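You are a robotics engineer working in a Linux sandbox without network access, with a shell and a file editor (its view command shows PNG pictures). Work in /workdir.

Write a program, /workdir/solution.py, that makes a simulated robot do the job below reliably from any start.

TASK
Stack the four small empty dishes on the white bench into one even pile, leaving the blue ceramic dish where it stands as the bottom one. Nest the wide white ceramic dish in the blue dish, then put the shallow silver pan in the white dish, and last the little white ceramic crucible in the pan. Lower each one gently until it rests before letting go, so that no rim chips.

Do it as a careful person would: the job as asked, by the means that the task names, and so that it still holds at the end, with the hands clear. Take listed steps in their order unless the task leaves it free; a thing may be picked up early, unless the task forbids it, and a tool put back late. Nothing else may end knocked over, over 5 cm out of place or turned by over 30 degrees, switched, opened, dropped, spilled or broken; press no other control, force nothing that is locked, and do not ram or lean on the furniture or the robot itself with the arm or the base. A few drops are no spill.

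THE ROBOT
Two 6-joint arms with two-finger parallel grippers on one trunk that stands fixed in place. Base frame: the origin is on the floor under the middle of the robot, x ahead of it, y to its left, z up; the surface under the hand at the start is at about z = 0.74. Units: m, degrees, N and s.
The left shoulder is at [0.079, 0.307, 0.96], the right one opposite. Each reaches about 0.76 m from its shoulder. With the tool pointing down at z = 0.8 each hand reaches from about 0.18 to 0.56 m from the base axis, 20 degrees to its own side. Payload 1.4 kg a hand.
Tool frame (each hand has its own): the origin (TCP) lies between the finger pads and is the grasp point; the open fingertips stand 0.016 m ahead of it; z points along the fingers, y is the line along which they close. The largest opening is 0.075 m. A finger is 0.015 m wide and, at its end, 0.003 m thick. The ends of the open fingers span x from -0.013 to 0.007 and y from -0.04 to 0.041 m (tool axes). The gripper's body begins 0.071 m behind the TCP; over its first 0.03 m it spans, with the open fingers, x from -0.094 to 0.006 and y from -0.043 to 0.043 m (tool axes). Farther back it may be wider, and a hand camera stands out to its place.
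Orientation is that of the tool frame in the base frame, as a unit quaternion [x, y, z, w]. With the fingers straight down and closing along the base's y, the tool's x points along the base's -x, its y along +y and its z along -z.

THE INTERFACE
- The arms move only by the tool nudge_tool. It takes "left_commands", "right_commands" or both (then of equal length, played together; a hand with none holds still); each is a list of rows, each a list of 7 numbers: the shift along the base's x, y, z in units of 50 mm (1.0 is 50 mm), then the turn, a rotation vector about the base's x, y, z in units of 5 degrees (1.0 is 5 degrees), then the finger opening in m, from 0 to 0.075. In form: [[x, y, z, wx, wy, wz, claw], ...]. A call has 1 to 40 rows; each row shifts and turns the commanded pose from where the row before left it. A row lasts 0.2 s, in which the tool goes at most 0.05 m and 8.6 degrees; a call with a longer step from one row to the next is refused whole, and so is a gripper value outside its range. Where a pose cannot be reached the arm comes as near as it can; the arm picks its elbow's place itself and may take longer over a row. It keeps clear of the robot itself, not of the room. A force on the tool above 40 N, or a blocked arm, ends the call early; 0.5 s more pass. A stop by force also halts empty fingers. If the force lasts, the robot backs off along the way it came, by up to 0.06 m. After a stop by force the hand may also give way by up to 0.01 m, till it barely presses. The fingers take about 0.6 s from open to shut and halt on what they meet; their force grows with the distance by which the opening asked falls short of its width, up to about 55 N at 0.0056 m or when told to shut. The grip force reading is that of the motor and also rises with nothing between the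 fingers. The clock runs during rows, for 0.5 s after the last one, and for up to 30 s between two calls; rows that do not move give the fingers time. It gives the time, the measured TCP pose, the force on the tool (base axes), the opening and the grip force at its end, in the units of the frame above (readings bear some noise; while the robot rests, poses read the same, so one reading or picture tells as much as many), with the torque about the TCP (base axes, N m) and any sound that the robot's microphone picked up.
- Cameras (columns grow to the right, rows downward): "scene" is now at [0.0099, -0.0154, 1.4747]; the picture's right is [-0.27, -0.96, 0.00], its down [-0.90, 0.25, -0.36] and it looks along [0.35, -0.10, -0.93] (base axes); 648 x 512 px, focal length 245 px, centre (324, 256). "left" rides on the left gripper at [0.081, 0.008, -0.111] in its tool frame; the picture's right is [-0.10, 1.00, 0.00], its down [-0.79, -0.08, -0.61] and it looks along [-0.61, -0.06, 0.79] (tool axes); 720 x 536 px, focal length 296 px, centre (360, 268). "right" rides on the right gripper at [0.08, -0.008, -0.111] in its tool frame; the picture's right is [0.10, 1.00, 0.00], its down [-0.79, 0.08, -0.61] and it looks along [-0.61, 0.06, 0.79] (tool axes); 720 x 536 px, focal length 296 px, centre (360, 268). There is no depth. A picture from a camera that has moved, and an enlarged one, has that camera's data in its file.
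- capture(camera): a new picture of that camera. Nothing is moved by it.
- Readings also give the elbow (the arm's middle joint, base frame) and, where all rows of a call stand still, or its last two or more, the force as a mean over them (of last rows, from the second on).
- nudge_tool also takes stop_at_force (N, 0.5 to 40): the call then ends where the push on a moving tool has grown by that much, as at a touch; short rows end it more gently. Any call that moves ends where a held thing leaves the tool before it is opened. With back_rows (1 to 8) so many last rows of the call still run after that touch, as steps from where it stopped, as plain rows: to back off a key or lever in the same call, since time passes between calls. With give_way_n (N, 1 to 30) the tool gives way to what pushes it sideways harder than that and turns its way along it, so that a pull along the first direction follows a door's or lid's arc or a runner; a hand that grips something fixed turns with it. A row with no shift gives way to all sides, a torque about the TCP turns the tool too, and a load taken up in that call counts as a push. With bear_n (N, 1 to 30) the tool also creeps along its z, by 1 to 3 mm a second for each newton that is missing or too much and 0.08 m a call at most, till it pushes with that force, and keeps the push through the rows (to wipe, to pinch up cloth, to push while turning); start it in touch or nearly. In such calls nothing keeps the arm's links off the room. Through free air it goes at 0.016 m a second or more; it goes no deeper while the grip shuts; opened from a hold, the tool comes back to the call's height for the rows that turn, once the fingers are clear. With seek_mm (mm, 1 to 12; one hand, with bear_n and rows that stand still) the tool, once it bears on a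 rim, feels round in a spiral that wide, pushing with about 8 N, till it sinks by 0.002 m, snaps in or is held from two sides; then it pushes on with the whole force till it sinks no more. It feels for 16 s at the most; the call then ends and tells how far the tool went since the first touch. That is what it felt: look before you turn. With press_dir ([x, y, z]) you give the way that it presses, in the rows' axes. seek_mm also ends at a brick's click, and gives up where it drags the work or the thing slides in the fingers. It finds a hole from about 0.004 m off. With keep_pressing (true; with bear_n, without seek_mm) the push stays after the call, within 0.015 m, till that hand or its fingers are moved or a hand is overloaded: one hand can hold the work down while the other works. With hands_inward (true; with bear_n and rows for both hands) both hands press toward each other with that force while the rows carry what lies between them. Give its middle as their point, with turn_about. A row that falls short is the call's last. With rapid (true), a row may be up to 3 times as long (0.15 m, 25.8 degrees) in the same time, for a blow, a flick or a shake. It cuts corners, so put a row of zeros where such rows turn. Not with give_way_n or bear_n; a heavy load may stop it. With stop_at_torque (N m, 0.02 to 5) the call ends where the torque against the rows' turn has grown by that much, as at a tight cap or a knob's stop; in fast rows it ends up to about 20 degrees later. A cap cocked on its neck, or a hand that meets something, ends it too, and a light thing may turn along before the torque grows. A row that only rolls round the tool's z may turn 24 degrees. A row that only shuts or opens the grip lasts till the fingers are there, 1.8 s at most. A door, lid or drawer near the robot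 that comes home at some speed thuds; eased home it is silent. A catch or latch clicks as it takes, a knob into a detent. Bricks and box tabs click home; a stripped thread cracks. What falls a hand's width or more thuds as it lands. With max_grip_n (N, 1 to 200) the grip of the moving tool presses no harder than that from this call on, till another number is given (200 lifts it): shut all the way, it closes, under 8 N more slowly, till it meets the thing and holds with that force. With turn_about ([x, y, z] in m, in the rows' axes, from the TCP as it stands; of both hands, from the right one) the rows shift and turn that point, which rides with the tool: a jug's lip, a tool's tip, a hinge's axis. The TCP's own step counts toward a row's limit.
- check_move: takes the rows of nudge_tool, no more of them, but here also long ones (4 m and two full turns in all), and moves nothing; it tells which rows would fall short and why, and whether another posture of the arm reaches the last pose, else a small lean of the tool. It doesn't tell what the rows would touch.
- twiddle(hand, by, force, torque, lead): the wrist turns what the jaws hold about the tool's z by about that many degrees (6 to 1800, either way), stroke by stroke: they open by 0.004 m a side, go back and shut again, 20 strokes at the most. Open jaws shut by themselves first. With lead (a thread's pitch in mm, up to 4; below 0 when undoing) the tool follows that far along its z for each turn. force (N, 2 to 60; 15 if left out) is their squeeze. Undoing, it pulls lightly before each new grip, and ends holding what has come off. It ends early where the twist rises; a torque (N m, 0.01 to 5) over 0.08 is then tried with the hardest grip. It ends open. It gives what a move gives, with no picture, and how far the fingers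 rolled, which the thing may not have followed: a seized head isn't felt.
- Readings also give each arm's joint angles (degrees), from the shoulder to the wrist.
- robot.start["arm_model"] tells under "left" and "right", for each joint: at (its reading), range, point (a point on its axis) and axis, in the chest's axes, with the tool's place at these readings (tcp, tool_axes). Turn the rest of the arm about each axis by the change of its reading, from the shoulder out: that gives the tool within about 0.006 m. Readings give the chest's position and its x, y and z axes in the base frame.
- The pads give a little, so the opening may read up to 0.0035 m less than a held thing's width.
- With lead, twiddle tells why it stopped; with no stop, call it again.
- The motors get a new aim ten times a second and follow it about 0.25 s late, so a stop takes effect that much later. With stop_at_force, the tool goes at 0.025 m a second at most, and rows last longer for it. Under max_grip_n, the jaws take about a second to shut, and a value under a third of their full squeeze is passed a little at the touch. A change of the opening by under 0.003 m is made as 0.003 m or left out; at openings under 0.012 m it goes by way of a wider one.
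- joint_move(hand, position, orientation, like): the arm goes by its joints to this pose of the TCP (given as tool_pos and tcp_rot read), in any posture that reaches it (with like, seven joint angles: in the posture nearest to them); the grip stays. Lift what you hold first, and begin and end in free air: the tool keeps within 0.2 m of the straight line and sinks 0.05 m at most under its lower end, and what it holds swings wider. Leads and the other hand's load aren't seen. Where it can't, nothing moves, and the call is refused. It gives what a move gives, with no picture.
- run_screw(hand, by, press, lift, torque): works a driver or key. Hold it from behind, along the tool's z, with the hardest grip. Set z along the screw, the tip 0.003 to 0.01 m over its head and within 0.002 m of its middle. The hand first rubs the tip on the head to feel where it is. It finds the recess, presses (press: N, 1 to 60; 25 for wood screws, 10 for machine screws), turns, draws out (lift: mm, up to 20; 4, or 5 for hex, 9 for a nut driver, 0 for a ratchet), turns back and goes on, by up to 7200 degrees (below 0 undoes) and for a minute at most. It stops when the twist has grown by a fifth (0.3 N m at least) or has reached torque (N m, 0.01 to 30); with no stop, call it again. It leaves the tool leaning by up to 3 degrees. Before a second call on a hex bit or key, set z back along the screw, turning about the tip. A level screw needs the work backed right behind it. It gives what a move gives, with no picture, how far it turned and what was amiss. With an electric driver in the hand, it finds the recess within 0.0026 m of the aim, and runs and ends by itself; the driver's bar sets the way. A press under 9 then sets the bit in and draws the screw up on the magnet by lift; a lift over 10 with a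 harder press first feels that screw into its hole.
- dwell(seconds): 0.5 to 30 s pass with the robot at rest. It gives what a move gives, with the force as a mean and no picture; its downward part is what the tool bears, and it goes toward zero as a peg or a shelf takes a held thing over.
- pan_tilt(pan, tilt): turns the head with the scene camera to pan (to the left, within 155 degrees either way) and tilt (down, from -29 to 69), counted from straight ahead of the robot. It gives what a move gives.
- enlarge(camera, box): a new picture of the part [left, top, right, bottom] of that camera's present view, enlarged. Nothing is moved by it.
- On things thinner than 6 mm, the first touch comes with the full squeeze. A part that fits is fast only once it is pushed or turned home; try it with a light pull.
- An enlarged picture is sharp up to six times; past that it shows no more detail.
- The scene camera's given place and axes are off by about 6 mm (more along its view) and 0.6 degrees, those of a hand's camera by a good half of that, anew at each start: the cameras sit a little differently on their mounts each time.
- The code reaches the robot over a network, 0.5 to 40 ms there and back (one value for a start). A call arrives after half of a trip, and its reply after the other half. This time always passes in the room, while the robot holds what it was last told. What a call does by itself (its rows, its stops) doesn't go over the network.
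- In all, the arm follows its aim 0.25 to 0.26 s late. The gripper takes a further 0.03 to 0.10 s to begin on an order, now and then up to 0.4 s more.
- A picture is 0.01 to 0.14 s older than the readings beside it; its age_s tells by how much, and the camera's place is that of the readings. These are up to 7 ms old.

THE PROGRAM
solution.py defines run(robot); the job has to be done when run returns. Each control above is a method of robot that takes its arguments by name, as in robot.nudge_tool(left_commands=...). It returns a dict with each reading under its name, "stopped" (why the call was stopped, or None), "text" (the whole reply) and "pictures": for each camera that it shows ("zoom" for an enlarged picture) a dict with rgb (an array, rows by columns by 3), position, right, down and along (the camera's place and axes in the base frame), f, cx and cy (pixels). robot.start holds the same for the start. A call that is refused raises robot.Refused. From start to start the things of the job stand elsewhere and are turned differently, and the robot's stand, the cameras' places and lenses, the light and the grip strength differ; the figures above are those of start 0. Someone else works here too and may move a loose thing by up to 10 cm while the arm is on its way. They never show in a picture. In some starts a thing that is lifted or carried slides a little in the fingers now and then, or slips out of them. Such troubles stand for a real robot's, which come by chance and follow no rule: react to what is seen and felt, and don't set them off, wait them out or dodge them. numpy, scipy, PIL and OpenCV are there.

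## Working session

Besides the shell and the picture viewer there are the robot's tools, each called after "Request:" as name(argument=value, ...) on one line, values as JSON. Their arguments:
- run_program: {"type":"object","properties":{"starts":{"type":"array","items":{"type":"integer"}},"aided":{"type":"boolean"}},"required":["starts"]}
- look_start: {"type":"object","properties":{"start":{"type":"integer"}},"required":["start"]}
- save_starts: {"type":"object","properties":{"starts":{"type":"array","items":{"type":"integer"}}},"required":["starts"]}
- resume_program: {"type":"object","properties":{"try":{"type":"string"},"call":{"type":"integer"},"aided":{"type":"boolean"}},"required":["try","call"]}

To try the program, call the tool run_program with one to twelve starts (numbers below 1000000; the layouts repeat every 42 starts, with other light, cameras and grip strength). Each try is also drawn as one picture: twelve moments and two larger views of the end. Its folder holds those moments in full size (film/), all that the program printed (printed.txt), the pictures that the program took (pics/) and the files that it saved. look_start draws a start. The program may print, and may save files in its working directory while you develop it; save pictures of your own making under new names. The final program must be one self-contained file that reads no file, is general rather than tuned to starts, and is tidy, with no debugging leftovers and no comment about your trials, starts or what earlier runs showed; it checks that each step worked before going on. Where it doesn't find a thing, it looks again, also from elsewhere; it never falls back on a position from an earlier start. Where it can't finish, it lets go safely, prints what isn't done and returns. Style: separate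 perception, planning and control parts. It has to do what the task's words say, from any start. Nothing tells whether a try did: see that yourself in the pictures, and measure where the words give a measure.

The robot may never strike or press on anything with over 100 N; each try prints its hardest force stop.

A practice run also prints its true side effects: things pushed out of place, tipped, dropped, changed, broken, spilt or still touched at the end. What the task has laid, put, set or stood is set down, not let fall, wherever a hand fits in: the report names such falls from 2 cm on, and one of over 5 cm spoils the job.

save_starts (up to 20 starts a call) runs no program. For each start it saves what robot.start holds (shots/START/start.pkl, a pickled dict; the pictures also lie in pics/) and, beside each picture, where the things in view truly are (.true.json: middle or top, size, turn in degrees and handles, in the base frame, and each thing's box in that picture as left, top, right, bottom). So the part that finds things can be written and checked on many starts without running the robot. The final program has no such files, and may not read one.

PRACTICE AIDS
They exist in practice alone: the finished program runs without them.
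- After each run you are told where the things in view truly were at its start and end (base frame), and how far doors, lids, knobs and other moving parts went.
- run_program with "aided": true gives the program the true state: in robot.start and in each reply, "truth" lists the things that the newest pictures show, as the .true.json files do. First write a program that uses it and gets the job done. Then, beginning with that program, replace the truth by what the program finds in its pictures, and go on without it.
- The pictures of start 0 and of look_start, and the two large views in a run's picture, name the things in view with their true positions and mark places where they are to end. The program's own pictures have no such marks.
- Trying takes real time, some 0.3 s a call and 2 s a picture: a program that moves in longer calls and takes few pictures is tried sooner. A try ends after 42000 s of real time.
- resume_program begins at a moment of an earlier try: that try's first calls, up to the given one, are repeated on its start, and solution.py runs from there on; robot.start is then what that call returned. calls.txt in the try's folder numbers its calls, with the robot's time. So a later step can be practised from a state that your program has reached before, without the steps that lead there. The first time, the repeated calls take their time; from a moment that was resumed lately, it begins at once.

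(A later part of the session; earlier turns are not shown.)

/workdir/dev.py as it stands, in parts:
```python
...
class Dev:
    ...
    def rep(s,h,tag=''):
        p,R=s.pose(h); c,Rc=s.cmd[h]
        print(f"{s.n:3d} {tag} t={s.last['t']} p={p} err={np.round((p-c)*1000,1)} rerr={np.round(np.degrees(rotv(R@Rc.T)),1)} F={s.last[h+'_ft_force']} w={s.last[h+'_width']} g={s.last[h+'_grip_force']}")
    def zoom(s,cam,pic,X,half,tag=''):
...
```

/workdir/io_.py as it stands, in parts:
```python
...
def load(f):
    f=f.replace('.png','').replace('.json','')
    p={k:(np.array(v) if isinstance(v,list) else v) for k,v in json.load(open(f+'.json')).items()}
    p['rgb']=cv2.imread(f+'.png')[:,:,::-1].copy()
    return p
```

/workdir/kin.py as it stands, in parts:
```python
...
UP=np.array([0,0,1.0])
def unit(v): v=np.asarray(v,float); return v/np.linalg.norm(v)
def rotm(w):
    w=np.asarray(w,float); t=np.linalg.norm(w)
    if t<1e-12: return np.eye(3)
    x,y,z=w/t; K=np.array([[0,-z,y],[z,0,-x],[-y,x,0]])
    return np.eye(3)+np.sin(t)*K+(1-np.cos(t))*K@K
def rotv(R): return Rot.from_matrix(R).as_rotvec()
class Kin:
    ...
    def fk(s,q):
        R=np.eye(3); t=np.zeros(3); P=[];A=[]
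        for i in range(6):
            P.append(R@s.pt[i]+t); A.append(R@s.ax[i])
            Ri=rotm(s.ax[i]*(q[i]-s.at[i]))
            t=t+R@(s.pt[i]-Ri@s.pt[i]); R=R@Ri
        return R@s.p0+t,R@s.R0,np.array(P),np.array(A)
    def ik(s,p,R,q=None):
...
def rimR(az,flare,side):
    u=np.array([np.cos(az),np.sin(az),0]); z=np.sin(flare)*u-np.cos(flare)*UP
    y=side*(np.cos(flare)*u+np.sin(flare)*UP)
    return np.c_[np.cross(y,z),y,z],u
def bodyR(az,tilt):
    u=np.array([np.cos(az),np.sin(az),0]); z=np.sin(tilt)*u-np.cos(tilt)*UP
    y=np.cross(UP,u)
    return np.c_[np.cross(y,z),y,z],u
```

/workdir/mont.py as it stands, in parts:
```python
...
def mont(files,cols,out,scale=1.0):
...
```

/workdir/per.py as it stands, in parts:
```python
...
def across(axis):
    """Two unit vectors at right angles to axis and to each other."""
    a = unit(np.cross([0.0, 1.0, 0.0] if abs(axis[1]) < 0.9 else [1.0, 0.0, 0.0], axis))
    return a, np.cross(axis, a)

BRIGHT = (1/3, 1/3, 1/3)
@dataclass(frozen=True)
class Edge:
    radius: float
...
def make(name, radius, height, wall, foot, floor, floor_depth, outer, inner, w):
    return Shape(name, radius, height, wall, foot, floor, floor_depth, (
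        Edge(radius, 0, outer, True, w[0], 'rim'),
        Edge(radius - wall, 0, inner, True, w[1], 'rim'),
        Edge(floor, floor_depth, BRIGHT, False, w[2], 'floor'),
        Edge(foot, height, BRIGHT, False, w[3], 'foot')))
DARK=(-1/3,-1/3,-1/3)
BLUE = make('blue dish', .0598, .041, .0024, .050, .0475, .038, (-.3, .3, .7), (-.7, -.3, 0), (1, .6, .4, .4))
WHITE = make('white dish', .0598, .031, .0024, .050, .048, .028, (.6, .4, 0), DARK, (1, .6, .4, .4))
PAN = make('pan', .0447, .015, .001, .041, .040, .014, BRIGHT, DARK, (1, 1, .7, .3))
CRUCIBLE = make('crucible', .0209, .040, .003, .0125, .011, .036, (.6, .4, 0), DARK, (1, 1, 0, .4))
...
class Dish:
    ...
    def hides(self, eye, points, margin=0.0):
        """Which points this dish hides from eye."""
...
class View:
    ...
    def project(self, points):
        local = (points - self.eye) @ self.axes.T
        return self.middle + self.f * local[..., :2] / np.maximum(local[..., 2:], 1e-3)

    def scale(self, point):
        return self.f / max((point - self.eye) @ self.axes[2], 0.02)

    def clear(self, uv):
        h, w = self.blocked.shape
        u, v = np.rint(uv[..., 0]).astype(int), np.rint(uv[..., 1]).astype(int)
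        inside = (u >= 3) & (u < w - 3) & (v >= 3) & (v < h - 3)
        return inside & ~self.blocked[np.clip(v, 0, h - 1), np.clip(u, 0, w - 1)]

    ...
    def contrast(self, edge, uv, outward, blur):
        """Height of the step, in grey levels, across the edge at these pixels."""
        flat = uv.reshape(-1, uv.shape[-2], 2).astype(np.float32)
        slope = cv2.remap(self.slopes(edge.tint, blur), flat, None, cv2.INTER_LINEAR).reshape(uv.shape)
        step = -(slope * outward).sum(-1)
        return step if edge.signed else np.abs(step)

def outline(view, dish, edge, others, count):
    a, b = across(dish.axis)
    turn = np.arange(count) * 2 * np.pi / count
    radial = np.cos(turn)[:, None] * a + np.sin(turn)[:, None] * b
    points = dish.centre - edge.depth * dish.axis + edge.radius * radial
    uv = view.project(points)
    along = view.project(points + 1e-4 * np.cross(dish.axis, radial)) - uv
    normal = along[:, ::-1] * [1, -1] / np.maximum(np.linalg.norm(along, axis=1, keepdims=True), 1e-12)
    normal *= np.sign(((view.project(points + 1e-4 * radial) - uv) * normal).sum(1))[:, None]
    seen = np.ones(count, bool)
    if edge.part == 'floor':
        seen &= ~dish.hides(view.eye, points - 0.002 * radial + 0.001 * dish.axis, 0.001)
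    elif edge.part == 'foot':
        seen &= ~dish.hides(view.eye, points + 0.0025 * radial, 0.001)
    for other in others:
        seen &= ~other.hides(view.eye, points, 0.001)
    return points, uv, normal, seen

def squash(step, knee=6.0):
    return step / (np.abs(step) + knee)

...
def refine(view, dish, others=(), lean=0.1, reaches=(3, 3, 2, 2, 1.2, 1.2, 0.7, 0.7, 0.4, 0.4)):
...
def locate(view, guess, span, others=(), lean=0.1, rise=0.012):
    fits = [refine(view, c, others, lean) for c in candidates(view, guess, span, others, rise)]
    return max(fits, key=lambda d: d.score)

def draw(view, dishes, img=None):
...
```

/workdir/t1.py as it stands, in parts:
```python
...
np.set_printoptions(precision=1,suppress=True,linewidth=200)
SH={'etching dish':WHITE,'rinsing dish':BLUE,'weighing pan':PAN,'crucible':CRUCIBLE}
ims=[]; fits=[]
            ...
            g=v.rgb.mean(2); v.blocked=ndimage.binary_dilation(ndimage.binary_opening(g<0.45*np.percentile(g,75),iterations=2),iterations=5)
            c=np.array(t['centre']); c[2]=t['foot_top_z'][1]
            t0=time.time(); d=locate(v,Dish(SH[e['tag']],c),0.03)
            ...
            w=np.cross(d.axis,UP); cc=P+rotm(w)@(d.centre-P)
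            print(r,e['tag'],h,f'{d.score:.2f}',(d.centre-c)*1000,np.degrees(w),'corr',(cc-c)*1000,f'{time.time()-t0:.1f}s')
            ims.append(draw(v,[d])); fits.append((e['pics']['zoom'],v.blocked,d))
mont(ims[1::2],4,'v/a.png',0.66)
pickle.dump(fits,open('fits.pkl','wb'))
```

View /workdir/v/a.png

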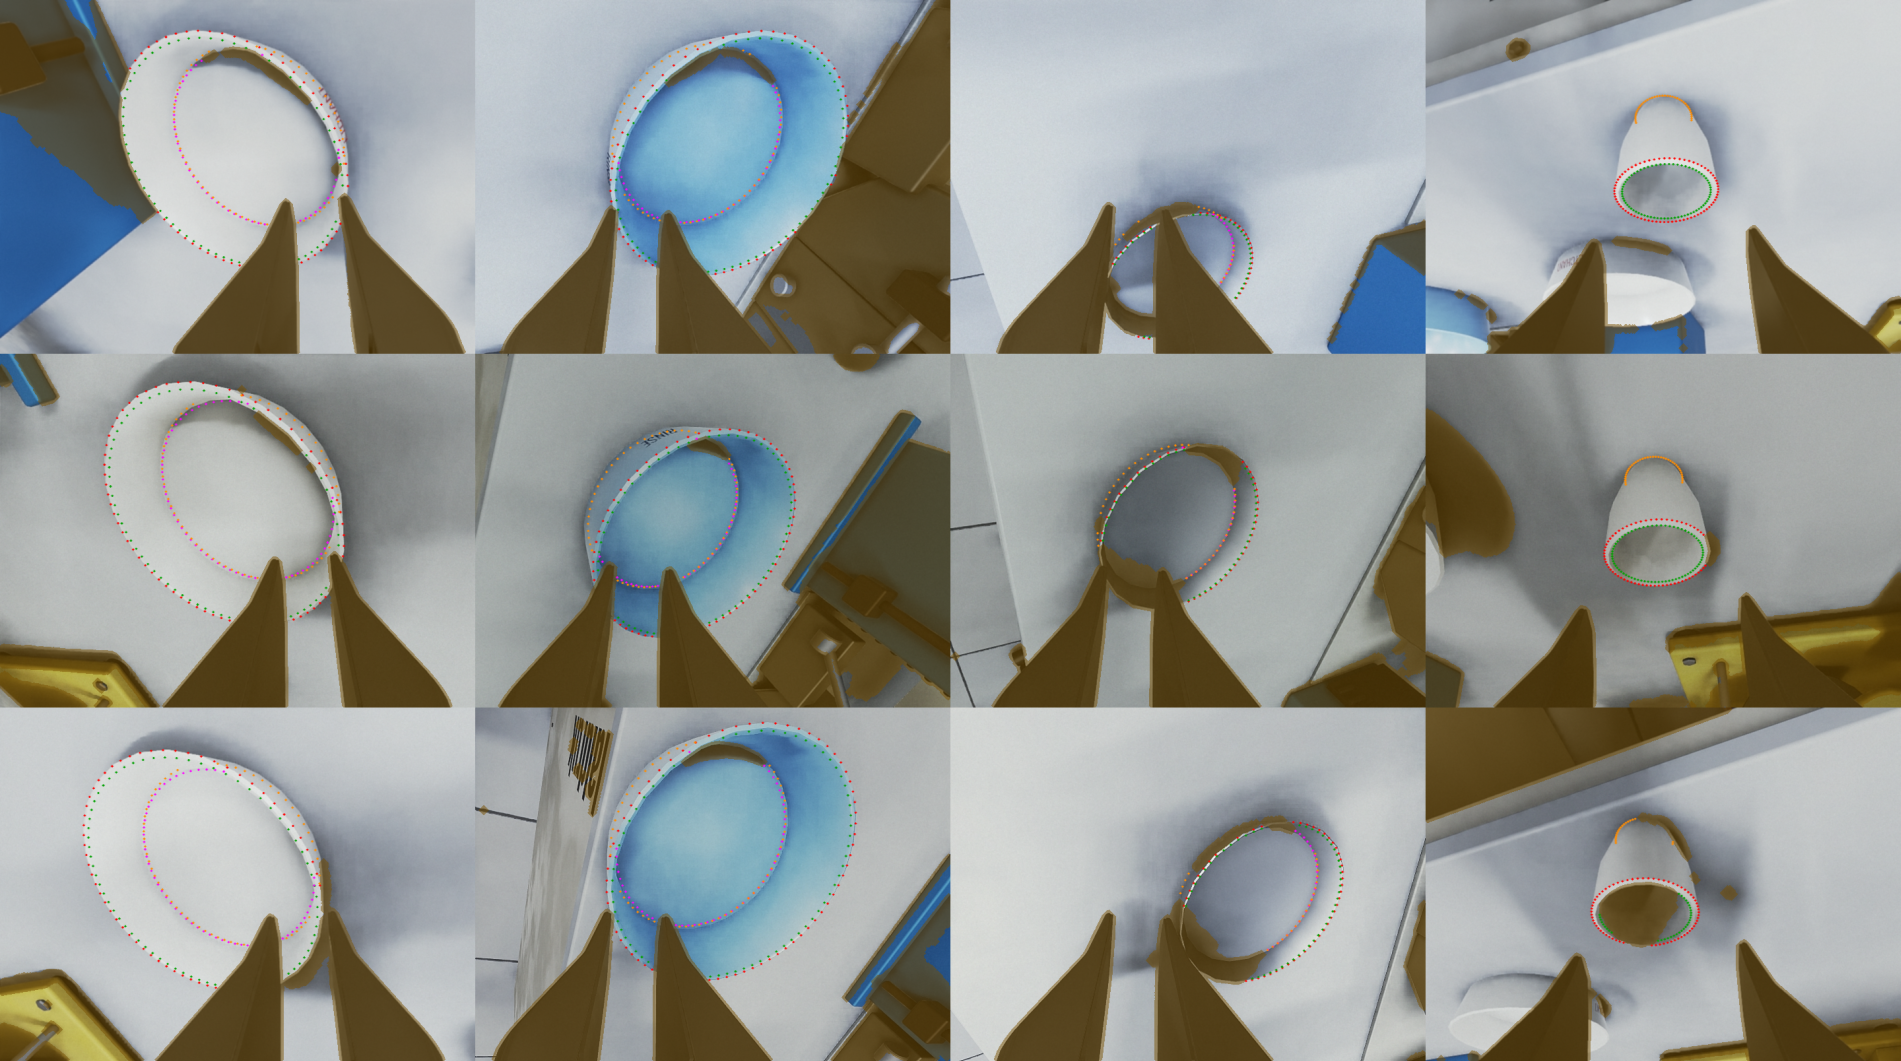

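```bash
cd /workdir; python3 - <<'E'
import re
s=open('per.py').read()
s=s.replace("        seen &= ~dish.hides(view.eye, points + 0.0025 * radial, 0.001)\n","""        shape = dish.shape
        facing = radial * shape.height - dish.axis * (shape.radius - shape.foot)
        sight = view.eye - points
        seen &= (facing * sight).sum(1) > 0.1 * shape.height * np.linalg.norm(sight, axis=1)
""")
open('per.py','w').write(s)
E
cat > t2.py <<'E'
import pickle
from per import *
fits=pickle.load(open('fits.pkl','rb'))
for S in (BLUE,WHITE,PAN,CRUCIBLE):
    F=[]
    for p,b,d in fits:
        if d.shape.name!=S.name: continue
        v=View(p); g=v.rgb.mean(2); v.blocked=ndimage.binary_dilation(ndimage.binary_opening(g<0.4*np.percentile(g,75),iterations=4),iterations=5)
        s=replace(S,edges=S.edges[:2]) if S is not CRUCIBLE else S
        d=refine(v,replace(d,shape=s),reaches=(.7,.5,.4,.4,.3)); F.append((v,replace(d,shape=S)))
    for e in S.edges[1:]:
        res=[]
        for dr in np.arange(-.004,.0041,.0002) if e.part!='rim' else np.arange(-.001,.0011,.0001):
            for dd in (np.arange(-.004,.0041,.0005) if e.part!='rim' else [0]):
                e2=replace(e,radius=e.radius+dr,depth=e.depth+dd); t=[]
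                for v,d in F:
                    _,uv,n,seen=outline(v,d,e2,(),60); seen&=v.clear(uv)
                    t+=list(squash(v.contrast(e2,uv[None],n,1.0))[0][seen])
                res.append((round(float(np.mean(t)),3) if t else 0,round(e2.radius*1e3,1),round(e2.depth*1e3,1)))
        print(S.name,e.part,[tuple(map(float,r)) for r in sorted(res)[::-1][:5]])
E
python3 t2.py
cat > t3.py <<'E'
import pickle
from kin import *
np.set_printoptions(precision=2,suppress=True,linewidth=200)
d=pickle.load(open('shots/21/start.pkl','rb')); K=Kin(d['arm_model']['right'],np.array(d['chest position']))
L=pickle.load(open('runs/006_start21/log.pkl','rb')); q0=None
for e in L[7:57]:
    if e['name']!='nudge_tool': continue
    qm=np.radians(e['read']['right_joint angles'])[K.k]
    qc,ok=K.ik(*e['cmd']['right'],qm)
    print(e['n'],'cmd step',np.degrees(qc-q0) if q0 is not None else '','lag',np.degrees(qm-qc), 'fk',(K.fk(qm)[0]-e['read']['right_tool_pos'])*1000); q0=qc
E
python3 t3.py | cut -c1-130 | awk 'NR<24 || NR%2==0'
```

```text
blue dish rim [(0.717, 57.8, 0.0), (0.716, 57.7, 0.0), (0.711, 57.9, 0.0), (0.711, 57.6, 0.0), (0.702, 57.5, 0.0)]
blue dish floor [(0.644, 48.9, 37.0), (0.643, 48.7, 37.0), (0.641, 48.5, 36.5), (0.637, 49.1, 37.5), (0.637, 48.9, 37.5)]
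blue dish foot [(0.598, 50.8, 37.0), (0.596, 50.6, 37.5), (0.592, 50.4, 38.0), (0.591, 50.6, 37.0), (0.59, 50.4, 37.5)]
white dish rim [(0.298, 57.4, 0.0), (0.296, 57.5, 0.0), (0.296, 57.3, 0.0), (0.289, 57.2, 0.0), (0.287, 57.6, 0.0)]
white dish floor [(0.469, 48.8, 27.0), (0.468, 48.6, 27.0), (0.466, 48.6, 26.5), (0.458, 49.2, 24.0), (0.458, 48.4, 26.5)]
white dish foot [(0.847, 53.0, 27.0), (0.846, 52.8, 27.5), (0.845, 52.6, 28.0), (0.844, 52.4, 28.5), (0.843, 52.2, 29.0)]
pan rim [(0.713, 43.6, 0.0), (0.712, 43.5, 0.0), (0.7, 43.7, 0.0), (0.696, 43.4, 0.0), (0.667, 43.3, 0.0)]
pan floor [(0.781, 38.6, 12.0), (0.775, 38.8, 12.0), (0.774, 38.6, 11.5), (0.771, 38.4, 11.5), (0.769, 38.8, 12.5)]
pan foot [(0.799, 38.4, 11.0), (0.793, 38.2, 11.5), (0.785, 38.6, 11.0), (0.774, 38.0, 12.0), (0.759, 37.8, 12.5)]
crucible rim [(0.537, 18.2, 0.0), (0.536, 18.1, 0.0), (0.535, 18.3, 0.0), (0.534, 18.0, 0.0), (0.532, 18.4, 0.0)]
crucible floor [(0.711, 12.6, 40.0), (0.654, 12.8, 40.0), (0.59, 13.0, 40.0), (0.572, 13.2, 39.5), (0.563, 13.2, 40.0)]
crucible foot [(0.632, 13.1, 39.5), (0.632, 12.7, 40.0), (0.631, 12.9, 40.0), (0.631, 11.9, 41.5), (0.63, 13.3, 39.0)]
8 cmd step  lag [-0.34 -0.53  0.19  0.01 -0.48 -0.53] fk [-0.07  0.14 -0.1 ]
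9 cmd step [ 23.74  49.03 -45.74  -2.37   7.23  22.64] lag [-0.48 -0.86  0.53 -0.12 -0.61 -0.67] fk [-0.39  0.29 -0.41]
11 cmd step [-0.    3.83  5.95 -9.78  0.   -0.  ] lag [-0.58 -0.89 -0.02  0.16 -0.61 -0.57] fk [-0.25  0.49 -0.04]
13 cmd step [ 0.    3.08  2.48 -5.55 -0.    0.  ] lag [-0.58 -1.07  0.2   0.32 -0.51 -0.57] fk [ 0.16 -0.36  0.12]
16 cmd step [-0.   -0.16 -0.11  0.27 -0.    0.  ] lag [-0.48 -0.91  0.31  0.14 -0.51 -0.47] fk [ 0.18 -0.6  -0.11]
17 cmd step [-0.   -0.16 -0.11  0.27  0.   -0.  ] lag [-0.48 -0.75  0.42 -0.13 -0.51 -0.57] fk [ 0.01 -0.63 -0.13]
18 cmd step [-0.   -0.16 -0.11  0.27 -0.    0.  ] lag [-0.38 -0.58  0.53 -0.3  -0.51 -0.47] fk [-0.17 -0.47 -0.36]
19 cmd step [-0.   -0.16 -0.11  0.27 -0.    0.  ] lag [-0.38 -0.42  0.55 -0.37 -0.51 -0.47] fk [ 0.08 -0.08  0.07]
20 cmd step [ 0.   -0.16 -0.11  0.27 -0.    0.  ] lag [-0.38 -0.26  0.66 -0.45 -0.5  -0.47] fk [ 0.33 -0.34 -0.32]
21 cmd step [-0.   -0.16 -0.12  0.28  0.   -0.  ] lag [-0.38 -0.2   0.47 -0.43 -0.51 -0.47] fk [0.06 0.08 0.34]
23 cmd step [-0.    0.16  0.11 -0.27 -0.    0.  ] lag [-0.28 -0.26  0.36 -0.15 -0.5  -0.47] fk [-0.26  0.1  -0.27]
24 cmd step [ 0.    0.16  0.11 -0.27  0.    0.  ] lag [-0.38 -0.42  0.25  0.12 -0.5  -0.47] fk [ 0.16 -0.46 -0.07]
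25 cmd step [-0.    0.16  0.11 -0.27  0.   -0.  ] lag [-0.28 -0.59  0.14  0.39 -0.5  -0.47] fk [-0.36  0.2   0.13]
26 cmd step [-0.    0.16  0.11 -0.27  0.   -0.  ] lag [-0.28 -0.65  0.03  0.56 -0.5  -0.47] fk [-0.34  0.08 -0.33]
27 cmd step [-0.    0.16  0.12 -0.28  0.   -0.  ] lag [-0.28 -0.81  0.02  0.24 -0.51 -0.47] fk [-0.59 -0.28 -0.57]
28 cmd step [-0.    0.16  0.11 -0.27  0.   -0.  ] lag [-0.28 -0.87 -0.09  0.31 -0.51 -0.47] fk [-0.15 -0.17 -0.28]
30 cmd step [-0.12  0.23 -0.4   0.16 -0.04 -0.11] lag [-0.16 -0.81  0.31  0.15 -0.47 -0.36] fk [-0.36 -0.    0.09]
31 cmd step [-0.12  0.23 -0.4   0.16 -0.04 -0.11] lag [-0.14 -0.84  0.61 -0.   -0.44 -0.24] fk [0.46 0.1  0.6 ]
32 cmd step [-0.12  0.23 -0.4   0.16 -0.03 -0.11] lag [-0.12 -0.77  0.81 -0.16 -0.4  -0.23] fk [ 0.11 -0.21 -0.1 ]
33 cmd step [-0.12  0.23 -0.4   0.16 -0.03 -0.11] lag [-0.1  -0.7   0.71 -0.32 -0.37 -0.22] fk [ 0.16 -0.15  0.19]
34 cmd step [-0.12  0.23 -0.4   0.16 -0.03 -0.11] lag [ 0.01 -0.83  0.91 -0.48 -0.33 -0.21] fk [-0.11 -0.01  0.51]
35 cmd step [-0.12  0.23 -0.41  0.16 -0.03 -0.11] lag [ 0.03 -0.86  0.92 -0.64 -0.3  -0.1 ] fk [ 0.22 -0.15  0.41]
37 cmd step [ 0.12 -0.23  0.4  -0.16  0.03  0.11] lag [-0.09 -0.63  0.52 -0.49 -0.33 -0.21] fk [ 0.32 -0.35  0.21]
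38 cmd step [ 0.12 -0.23  0.4  -0.16  0.03  0.11] lag [-0.1  -0.4   0.12 -0.33 -0.37 -0.32] fk [-0.11  0.22  0.21]
40 cmd step [ 0.12 -0.23  0.4  -0.16  0.03  0.11] lag [-0.24  0.06 -0.18 -0.01 -0.44 -0.54] fk [ 0.24 -0.29  0.05]
42 cmd step [ 0.12 -0.23  0.4  -0.16  0.03  0.12] lag [-0.27  0.42 -0.07  0.1  -0.5  -0.57] fk [-0.08  0.54  0.37]
45 cmd step [ 0.17  0.17 -0.29  0.14  0.05  0.16] lag [-0.4   0.19  0.51 -0.18 -0.6  -0.69] fk [-0.51  0.25 -0.09]
47 cmd step [ 0.16  0.18 -0.31  0.15  0.05  0.15] lag [-0.43 -0.16  0.31 -0.37 -0.6  -0.6 ] fk [-0.22 -0.13  0.22]
49 cmd step [ 0.16  0.17 -0.31  0.15  0.05  0.15] lag [-0.36 -0.51  0.42 -0.37 -0.59 -0.61] fk [-0.15 -0.24 -0.05]
52 cmd step [-0.16 -0.17  0.3  -0.14 -0.05 -0.16] lag [-0.13 -0.17 -0.18 -0.08 -0.5  -0.3 ] fk [-0.21  0.   -0.05]
54 cmd step [-0.16 -0.17  0.3  -0.14 -0.05 -0.16] lag [-0.01  0.17 -0.27  0.2  -0.4  -0.09] fk [-0.5  -0.27 -0.52]
56 cmd step [-0.17 -0.17  0.3  -0.15 -0.05 -0.16] lag [ 0.12  0.41 -0.07  0.1  -0.31  0.02] fk [-0.11  0.03  0.32]
```

```bash
cd /workdir; cat > t4.py <<'E'
import pickle
from per import *; from kin import *; from mont import mont
np.set_printoptions(precision=1,suppress=True,linewidth=200)
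def tips(v,P,R,w):
    out=[]
    for s in(-1,1):
        X=P+R@[0.005,s*(w/2+.001),0.015]; uv=v.project(X); k=v.scale(X)*1e-3
        up=unit(v.project(X+R@[0,0,.001])-uv)
        g=cv2.GaussianBlur(v.rgb.mean(2),(0,0),.7)
        r=int(14*k); u0,v0=np.rint(uv).astype(int); win=g[v0-r:v0+r,u0-r:u0+r]
        z=4; win=cv2.resize(win,None,fx=z,fy=z,interpolation=cv2.INTER_LINEAR)
        dark=np.percentile(win,3); lab,n=ndimage.label(win<(dark+np.median(win[:len(win)//3]))/2)
        ids=np.bincount(lab[-1],minlength=2); ids[0]=0; yy,xx=np.nonzero(lab==ids.argmax())
        top=yy<yy.min()+1.5*k*z
        out.append(np.array([(xx[top].mean()+.5)/z-.5+u0-r,(yy.min())/z-.5+v0-r]))
    return np.array(out)
if __name__=='__main__':
  ims=[]
  for h in('left','right'):
    A=[]
    for s in range(44):
        d=pickle.load(open(f'shots/{s}/start.pkl','rb')); v=View(d['pictures'][h]); P=np.array(d[h+'_tool_pos']); R=Rot.from_quat(d[h+'_tcp_rot']).as_matrix(); w=d[h+'_width']
        try: T=tips(v,P,R,w)
        except Exception as e: continue
        rays=np.c_[(T-v.middle)/v.f,[1,1]]@v.axes@R; eye=(v.eye-P)@R
        M=np.c_[rays[1],-rays[0]]; gap=np.array([0,w+.002,0]); t=np.linalg.lstsq(M,gap,rcond=None)[0]
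        mid=eye+(rays[1]*t[0]+rays[0]*t[1])/2; res=np.linalg.norm(M@t-gap)
        A.append(np.r_[mid,res,eye]*1000)
    A=np.array(A); ok=A[:,3]<1.2; print(h,ok.sum(),np.median(A[ok],0),A[ok].std(0)); print(A[ok][:,:4].T)
  for r in ['007_start1','007_start2','007_start5']:
    L=pickle.load(open(f'runs/{r}/log.pkl','rb'))
    for e in L:
        if 'zoom' in e['pics'] and e['tag'] not in('survey',):
            v=View(e['pics']['zoom']); h=min(('left','right'),key=lambda h:np.linalg.norm(v.eye-e['read'][h+'_tool_pos'])); d=e['read']
            P=np.array(d[h+'_tool_pos']); R=Rot.from_quat(d[h+'_tcp_rot']).as_matrix(); w=d[h+'_width']
            try: T=tips(v,P,R,w)
            except Exception: continue
            rays=np.c_[(T-v.middle)/v.f,[1,1]]@v.axes@R; eye=(v.eye-P)@R
            M=np.c_[rays[1],-rays[0]]; gap=np.array([0,w+.002,0]); t=np.linalg.lstsq(M,gap,rcond=None)[0]
            mid=eye+(rays[1]*t[0]+rays[0]*t[1])/2
            print(r,h,w,mid*1000,round(np.linalg.norm(M@t-gap)*1e3,2))
            if len(ims)<4 and e['tag'] in('etching dish','crucible'):
                c=T.mean(0).astype(int); im=v.rgb.astype(np.uint8)[:,:,::-1].copy()
                for p in T: im[int(round(p[1])),int(round(p[0]))]=(0,0,255)
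                ims.append(cv2.resize(im[c[1]-40:c[1]+90,c[0]-160:c[0]+160],None,fx=2.5,fy=2.5))
  mont(ims,2,'v/a.png')
E
python3 t4.py
```

```text
left 29 [   8.1    0.6   13.5    0.1   80.4    8.1 -110.3] [3.6 2.6 3.7 0.3 0.5 0.4 0.2]
[[10.5  8.  10.   4.9  9.9  4.1  4.8 11.5 10.8  6.4 10.1  8.8  7.7 22.8 10.5  6.4  7.2  9.2  8.1  6.4 15.6  5.5  8.2 11.1  9.7  5.   6.5  6.3  7.1]
 [ 0.7  0.6 -0.6  1.8 -2.  -0.2  2.4 -2.8 -0.8  1.4 -0.7  0.2  2.4  6.9 -1.7 -0.1  5.   0.2 -0.1  0.9  8.7  2.1  2.1 -2.1  1.6  4.7 -0.5 -1.9  0.9]
 [ 7.6 16.5 10.2 19.1 10.4 20.8 16.9 11.8 12.3 16.2 14.4 10.1  8.2  8.4 13.7 15.2 15.1  8.7 15.4 12.8 23.5 13.6 11.3 15.6 13.5 15.4 12.3 13.2 11.2]
 [ 0.1  0.2  0.4  0.2  0.1  0.7  0.1  0.   0.1  0.6  0.1  0.2  0.1  1.1  0.1  0.2  0.2  0.1  0.5  0.1  0.2  0.   0.1  0.1  0.6  0.9  0.1  0.1  0.2]]
right 33 [   7.7   -0.7   12.3    0.2   80.4   -7.9 -110.7] [3.2 2.1 4.1 0.3 0.2 0.2 0.4]
[[ 6.3  4.9  4.5  3.3  8.1  9.4 12.7 14.5  5.1  7.9  7.5  1.3  4.1  8.8  7.6  0.9  8.3  5.2  9.4  5.   7.  10.7  7.7  9.8 10.5 10.4 13.3  7.7  4.9  6.3  9.4  6.  11.3]
 [ 0.2 -0.9  0.1 -4.7  3.2 -1.7 -1.2  0.9  0.9 -3.   1.9 -0.4 -0.7 -6.  -1.9 -2.9  2.4  0.6 -3.3 -0.1  0.9 -3.5  1.2 -1.4 -0.9 -5.1 -3.7 -0.7 -2.4 -1.7  0.7  0.2  0.7]
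 [15.5 17.  11.7 12.3 17.5  9.1  9.1  9.3 17.5 14.3 12.3 17.8 16.8  9.6 10.  20.8 12.1 13.7  9.4 15.4 11.2 12.5 15.5  5.2  5.6  1.7  8.9 14.  13.6 15.3 11.8 10.5  7.4]
 [ 0.2  0.2  0.3  0.3  0.1  0.1  0.   0.1  0.6  0.7  0.5  0.1  0.3  0.1  0.1  0.1  0.2  0.2  0.7  0.2  0.4  0.4  0.   0.   0.4  1.2  0.2  0.3  0.2  0.5  0.9  0.1  0. ]]
007_start1 left 0.0198 [12.2  0.8 11.6] 0.09
007_start1 left 0.0198 [12.2  0.9 11.5] 0.01
007_start1 right 0.0196 [ 8.2 -0.8 12.1] 0.07
007_start1 right 0.0196 [ 8.4 -0.8 12.1] 0.06
007_start1 right 0.0196 [ 7.7 -0.5 12.9] 0.18
007_start1 right 0.0196 [ 28.2   0.4 -20.1] 2.5
007_start1 left 0.0598 [ 8.7  1.1 16.6] 0.17
007_start1 left 0.0598 [-0.8  4.3 34.3] 0.57
007_start2 left 0.0195 [13.3 -0.5  6.6] 0.11
007_start2 left 0.0195 [ 35.8   3.9 -25.8] 7.44
007_start2 right 0.0202 [ 7.7 -0.4  7.6] 0.02
007_start2 right 0.0202 [19.5 -2.7 -8.7] 2.34
007_start2 right 0.0202 [ 8.1 -0.1  7.4] 0.09
007_start2 right 0.0202 [11.9 -2.7  9.1] 9.34
007_start2 left 0.0596 [ 8.1 -2.  13.8] 0.18
007_start2 left 0.0596 [ 9.9 -1.2 11.6] 0.35
007_start5 left 0.0204 [11.5 -2.9  8.8] 0.27
007_start5 left 0.0204 [26.8 -2.2 -9.3] 10.16
007_start5 right 0.0201 [ 8.7 -1.9 10.9] 0.13
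007_start5 right 0.0201 [ 8.7 -2.1 11.5] 0.11
007_start5 right 0.0201 [ 9.  -1.8 10.8] 0.17
007_start5 right 0.0201 [ 26.2  -1.4 -12.8] 5.63
007_start5 left 0.0604 [11.1 -2.9 10.7] 0.03
007_start5 left 0.0604 [11.1 -2.8 10.9] 0.26
```

View /workdir/v/a.png

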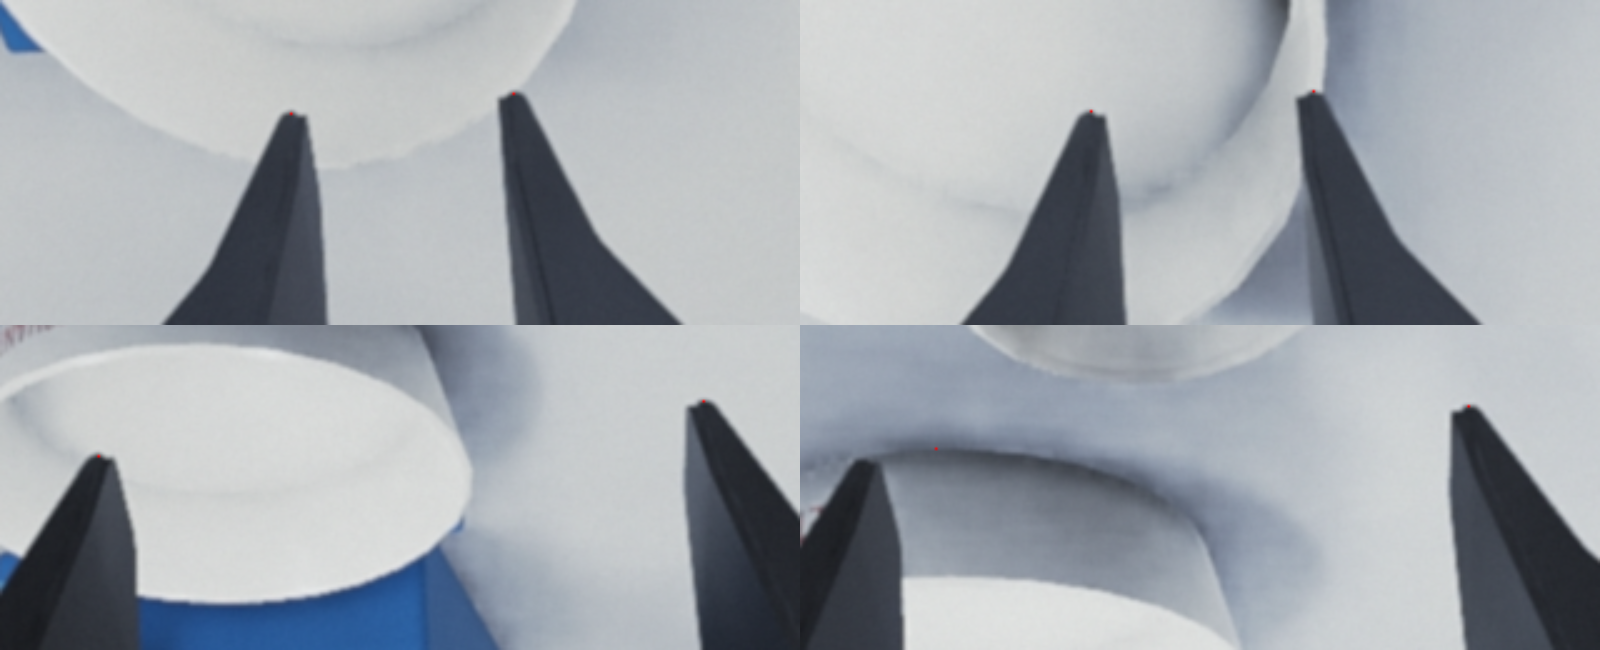

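```bash
cd /workdir; python3 - <<'E'
s=open('per.py').read()
a=s.index("BLUE = make"); b=s.index("@dataclass(frozen=True)\nclass Dish")
s=s[:a]+"""BLUE = make('blue dish', .0598, .040, .0021, .050, .0488, .037, (-.3, .3, .7), (-.7, -.3, 0), (1, .6, .4, .4))
WHITE = make('white dish', .0598, .030, .0023, .0505, .0488, .027, (.6, .4, 0), DARK, (1, .5, .4, .3))
PAN = make('pan', .0447, .0135, .0011, .0387, .0385, .012, BRIGHT, DARK, (1, 1, .7, .2))
CRUCIBLE = make('crucible', .0209, .040, .0027, .0127, .011, .036, (.6, .4, 0), DARK, (1, 1, 0, .4))

"""+s[b:]
s+='''
TIP = np.array([0.0068, 0.0, 0.015])
TIP_GAP = 0.0026
FINGER = (((0.017, 0.0, 0.008, 0.003), (-0.012, -0.020, 0.008, 0.009)),
          ((-0.012, -0.020, 0.008, 0.009), (-0.067, -0.06, 0.010, 0.022)))

def mask_gripper(view, place, turn, opening, margin=0.0015):
    hulls = [[(x, side * (opening / 2 + y), z) for z, x0, x1, thick in part for x in (x0, x1) for y in (0, thick)]
             for part in FINGER for side in (-1, 1)]
    hulls.append([(x, y, z) for x in (-0.09, 0.008) for y in (-0.06, 0.06) for z in (-0.066, -0.09)])
    mask = np.zeros(view.blocked.shape, np.uint8)
    for hull in hulls:
        uv = view.project(place + np.array(hull) @ turn.T)
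        cv2.fillConvexPoly(mask, cv2.convexHull(np.rint(uv).astype(np.int32)), 1)
    view.blocked = cv2.distanceTransform(1 - mask, cv2.DIST_L2, 3) <= margin * view.scale(place) + 2

def find_fingertips(view, place, turn, opening):
    """Pixels of the two fingertips, or None where the background does not show them clearly."""
    grey = cv2.GaussianBlur(view.rgb.mean(2), (0, 0), 0.8)
    tips = []
    for side in (-1, 1):
        tip = place + turn @ (TIP + [0, side * (opening + TIP_GAP) / 2, 0])
        zoom = 3
        mm = view.scale(tip) * 1e-3 * zoom
        size = int(30 * mm / zoom)
        centre = view.project(tip) + [0, 3 * mm / zoom]
        patch = cv2.resize(cv2.getRectSubPix(grey, (size, size), tuple(centre)), None, fx=zoom, fy=zoom)
        dark, light = np.percentile(patch[-size:], 8), np.median(patch[:size])
        labels, _ = ndimage.label(patch < dark + 0.3 * (light - dark))
        areas = np.bincount(labels[-size:].ravel(), minlength=2)
        rows, cols = np.nonzero(labels == areas[1:].argmax() + 1)
        if light < 1.5 * dark or not len(rows) or rows.min() == 0:
            return None
        top = rows.min()
        widths = [np.sum(rows == top + int(d * mm)) / mm for d in (2, 6)]
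        if not (2.0 < widths[0] < 5.5 and 4.0 < widths[1] < 10.5):
            return None
        spot = np.array([cols[rows < top + 1.5 * mm].mean(), top])
        tips.append(centre + (spot - (size * zoom - 1) / 2) / zoom)
    return np.array(tips)

def tip_middle(view, tips, place, turn, gap):
    rays = np.c_[(tips - view.middle) / view.f, [1, 1]] @ view.axes @ turn
    pair = np.c_[-rays[0], rays[1]]
    t = np.linalg.lstsq(pair, [0, gap, 0], rcond=None)[0]
    return (view.eye - place) @ turn + t @ rays / 2, np.linalg.norm(pair @ t - [0, gap, 0])
'''
open('per.py','w').write(s)
E
cat > ctl.py <<'E'
import numpy as np, pickle
from kin import *; from per import *
np.set_printoptions(precision=1,suppress=True,linewidth=200)
class Link:
    def __init__(s,robot):
        s.robot=robot; s.now=robot.start; s.truth={}; s.log=[]; s.n=0
        for t in robot.start.get('truth',[]): s.truth[t['name']]=t
    def call(s,name,**k):
        r=getattr(s.robot,name)(**k); s.n+=1
        if 'left_tool_pos' in r: s.now=r
        for t in r.get('truth',[]): s.truth[t['name']]=t
        if r['stopped']: print('STOPPED',r['stopped'])
        return r
class Arm:
    def __init__(s,link,side):
        s.link=link; s.side=side; st=link.now
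        s.kin=Kin(st['arm_model'][side],np.array(st['chest position']))
        s.aim=s.joints(); s.opening=min(st[side+'_width'],.075)
        s.lead=np.radians([[-.35,-.6,-.6,-.5,-.5,-.5],[.35,.6,.6,.5,.5,.5]])
        s.level=np.eye(3); s.mount=np.zeros(3)
        p=st['pictures'][side]; P,R=s.read(); v=View(p); s.cam=((v.eye-P)@R,v.axes@R,p['f'],p['cx'],p['cy'])
    def get(s,k): return s.link.now[s.side+'_'+k]
    def joints(s):
        q=np.radians(s.get('joint angles'))[s.kin.k]
        p,R,P,A=s.kin.fk(q); J=np.cross(A,p-P).T
        return q+J.T@np.linalg.solve(J@J.T+0.01*np.eye(3),np.array(s.get('tool_pos'))-p)
    def read(s): return np.array(s.get('tool_pos')),Rot.from_quat(s.get('tcp_rot')).as_matrix()
    def pose(s):
        p,R=s.read(); return p,s.level@R
    def play(s,path,**k):
        rows=[]; p0,R0=s.kin.fk(s.aim)[:2]
        for q in path:
            p,R=s.kin.fk(q)[:2]
            rows.append([*map(float,(p-p0)/.05),*map(float,np.degrees(rotv(R@R0.T))/5),float(s.opening)]); p0,R0=p,R
        for i in range(0,len(rows),40): r=s.link.call('nudge_tool',**{s.side+'_commands':rows[i:i+40]},**k)
        s.aim=path[-1]; return r
    def travel(s,p,R,step=.03):
        p0,R0=s.kin.fk(s.aim)[:2]; w=rotv(s.level.T@R@R0.T); p=np.array(p)
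        n=int(max(1,np.ceil(np.linalg.norm(p-p0)/step),np.ceil(np.linalg.norm(w)/.12))); q=s.aim; path=[]
        for t in np.arange(1,n+1)/n:
            q,ok=s.kin.ik(p0+t*(p-p0),rotm(w*t)@R0,q); assert ok,'unreachable'; path.append(q)
        s.play(path)
    def creep(s,p,R,step=.01,learn=True):
        q0=s.joints(); q1,ok=s.kin.ik(p,s.level.T@R,q0); assert ok
        d=q1-q0; go=np.abs(d)>np.radians([.07,.07,.1,.15,.2,.3]); way=(d>0).astype(int); j=np.arange(6)
        first=np.where(go,q0+s.lead[way,j],s.aim); last=np.where(go,first+d,s.aim)
        n=int(max(1,np.ceil(np.linalg.norm(p-s.read()[0])/step),np.ceil(np.abs(d).max()/.06)))
        s.play([first+(last-first)*t for t in np.arange(n+1)/n])
        if learn:
            seen=np.clip(s.aim-s.joints(),-.035,.035)
            s.lead[way[go],j[go]]=seen[go]
    def settle(s,p,R,tol=.0012,step=.01,tries=3):
        for i in range(tries):
            s.creep(p,R,step); e=s.read()[0]-p
            print('   settle',e*1000,np.degrees(rotv(s.pose()[1]@R.T)))
            if np.linalg.norm(e)<tol: break
    def grip(s,w,rows=3,**k):
        s.opening=w; s.play([s.aim]*rows,**k)
    def view(s,pts,pad=12,tag=''):
        P,R=s.pose(); eye,axes,f,cx,cy=s.cam
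        loc=((np.array(pts)-P)@R-eye-s.mount)@axes.T; uv=np.array([cx,cy])+f*loc[:,:2]/loc[:,2:]
        lo=np.clip(uv.min(0)-pad,0,[2*cx-40,2*cy-40]); hi=np.clip(uv.max(0)+pad,lo+40,[2*cx,2*cy])
        pic=s.link.call('enlarge',camera=s.side,box=[int(x) for x in(*lo,*hi)])['pictures']['zoom']
        v=View(pic); v.eye=P+s.level@(v.eye-P)+R@s.mount; v.axes=v.axes@s.level.T
        mask_gripper(v,P,R,s.get('width')); return v
def box(d,m):
    a,b=across(d.axis); t=np.arange(12)*np.pi/6; r=np.cos(t)[:,None]*a+np.sin(t)[:,None]*b
    return np.r_[d.centre+r*(d.shape.radius+m),d.centre-d.axis*d.shape.height+r*(d.shape.foot+m)]
E
cat > solution.py <<'E'
import sys; sys.path.insert(0,'/workdir')
from ctl import *
import cv2
def run(robot):
    L=Link(robot); A={h:Arm(L,h) for h in('left','right')}
    R0,_=bodyR(0,0)
    park={'left':[0.2,0.45,1.0],'right':[0.2,-0.45,1.0]}
    for h in park: A[h].travel(park[h],R0)
    L.call('pan_tilt',pan=0,tilt=55); sc=View(L.call('capture',camera='scene')['pictures']['scene'])
    def T(n,S): t=L.truth[n]; return Dish(S,np.r_[t['centre'][:2],t['foot_top_z'][0]+S.height])
    def tr(n='etching dish'): L.call('capture',camera=a.side); print('TRUTH',[(L.truth[k]['centre'],L.truth[k]['tilt'],L.truth[k]['foot_top_z']) for k in(n,'rinsing dish')])
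    a=A['right']
    def save(v,ds,tag): cv2.imwrite(f'f{L.n:03d}_{tag}.png',draw(v,ds))
    def look(d,span,others=(),tag='',lean=.1):
        v=a.view(np.r_[box(d,span),[a.pose()[0]]]); d=locate(v,d,span,others,lean,min(.012,span)); save(v,[d,*others],tag)
        P=a.pose()[0]; w=np.cross(d.axis,UP); dl=rotm(w); a.level=dl@a.level; d=replace(d,centre=P+dl@(d.centre-P),axis=UP)
        print(L.n,'look',tag,f'{d.score:.2f}',d.centre*1000,np.degrees(w),'level',np.degrees(rotv(a.level))); return d
    def held(d,tag,others=()):
        P,R=a.pose(); g=replace(d,centre=P+R@d.centre,axis=R@d.axis)
        v=a.view(np.r_[box(g,.015),[P]]); g=locate(v,g,.008,others,.15,.008); save(v,[g],tag)
        d=replace(g,centre=(g.centre-P)@R,axis=g.axis@R)
        print(L.n,'held',tag,f'{d.score:.2f}','tool',d.centre*1000,'axis',np.degrees(np.arcsin(d.axis[:2])),'world',g.centre*1000,np.degrees(g.axis[:2]),'w',a.get('width'),a.get('grip_force'),'F',a.get('ft_force')); return d
    a.travel([0.33,-0.42,0.92],R0)
    for w in(0.075,0.05,0.02,0.012,0.02,0.05,0.075):
        a.grip(w); P,R=a.pose(); v=a.view([P+R@(TIP+[0,s*.04,0]) for s in(-1,1)],25); wr=a.get('width'); t=find_fingertips(v,P,R,wr)
        if t is not None:
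            m,res=tip_middle(v,t,P,R,wr+TIP_GAP); print('cal',w,wr,m*1000,round(res*1e3,2),'sep',round(np.linalg.norm(t[1]-t[0])/v.f*1000,2))
        else: print('cal fail',w)
    save(v,[],'mask'); a.mount=TIP-m
    W=T('etching dish',WHITE); az=np.arctan2(W.centre[1]+.3,W.centre[0]-.06)-np.radians(10)
    DEPTH=.009
    def grasp(W):
        R,u=rimR(az,np.radians(18),1); rim=W.centre-u*(W.shape.radius-W.shape.wall/2)
        return rim-R@np.array([0.001,0,TIP[2]-DEPTH]),R
    p,R=grasp(W); a.opening=.022; a.travel([.3,-.25,.93],R); a.travel(p+[0,0,.08],R)
    W=look(W,.03,tag='w1'); p,R=grasp(W); a.settle(p-R[:,2]*.025,R,.003)
    W=look(W,.01,tag='w2'); p,R=grasp(W); a.settle(p,R)
    W=look(W,.006,tag='w3'); p,R=grasp(W); print('miss in tool',(a.pose()[0]-p)@R*1000); tr()
    P,R=a.pose(); H=replace(W,centre=(W.centre-P)@R,axis=UP@R); print('H',H.centre*1000,np.degrees(np.arcsin(H.axis[:2])))
    a.grip(0,5); H=held(H,'closed'); tr()
    a.creep(P+[0,0,.02],R); H=held(H,'lift'); tr()
    a.creep(P+[0,0,.07],R); H=held(H,'lift2'); tr()
    B=T('rinsing dish',BLUE); az=np.arctan2(B.centre[1]+.3,B.centre[0]-.06)-np.radians(10)
    def over(c):
        R,u=rimR(az,np.radians(18),1); R=rotm(np.cross(R@H.axis,UP))@R
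        return c-R@H.centre,R,u
    def inw(): P,R=a.pose(); return [replace(H,centre=P+R@H.centre,axis=R@H.axis)]
    p,R,u=over(B.centre+[0,0,.07]); a.travel(p-u*.07,R,.02); H=held(H,'carry')
    B=look(B,.03,inw(),'b1'); p,R,u=over(B.centre+[0,0,.04]); a.settle(p+[0,0,.015],R,.003); a.settle(p,R)
    H=held(H,'above'); B=look(B,.008,inw(),'b2',.01); tr()
    for hgt in(.03,.022,.018,.015,.012,.009,.006,.003):
        p,R,u=over(B.centre+[0,0,hgt]); a.creep(p,R,.003,learn=hgt>.025); print('hgt',hgt,(a.pose()[0]-p)*1000); held(H,f'h{hgt}'); tr()
    a.grip(.008,4); held(H,'open'); tr()
    P,R=a.pose(); a.creep(P-R[:,2]*.03,R); tr()
    a.travel([.3,-.25,.93],R); a.travel(park['right'],R0); tr()
    u,v=sc.project(B.centre); L.call('enlarge',camera='scene',box=[int(u-40),int(v-32),int(u+40),int(v+32)])
E
```

```text
(no output)
```

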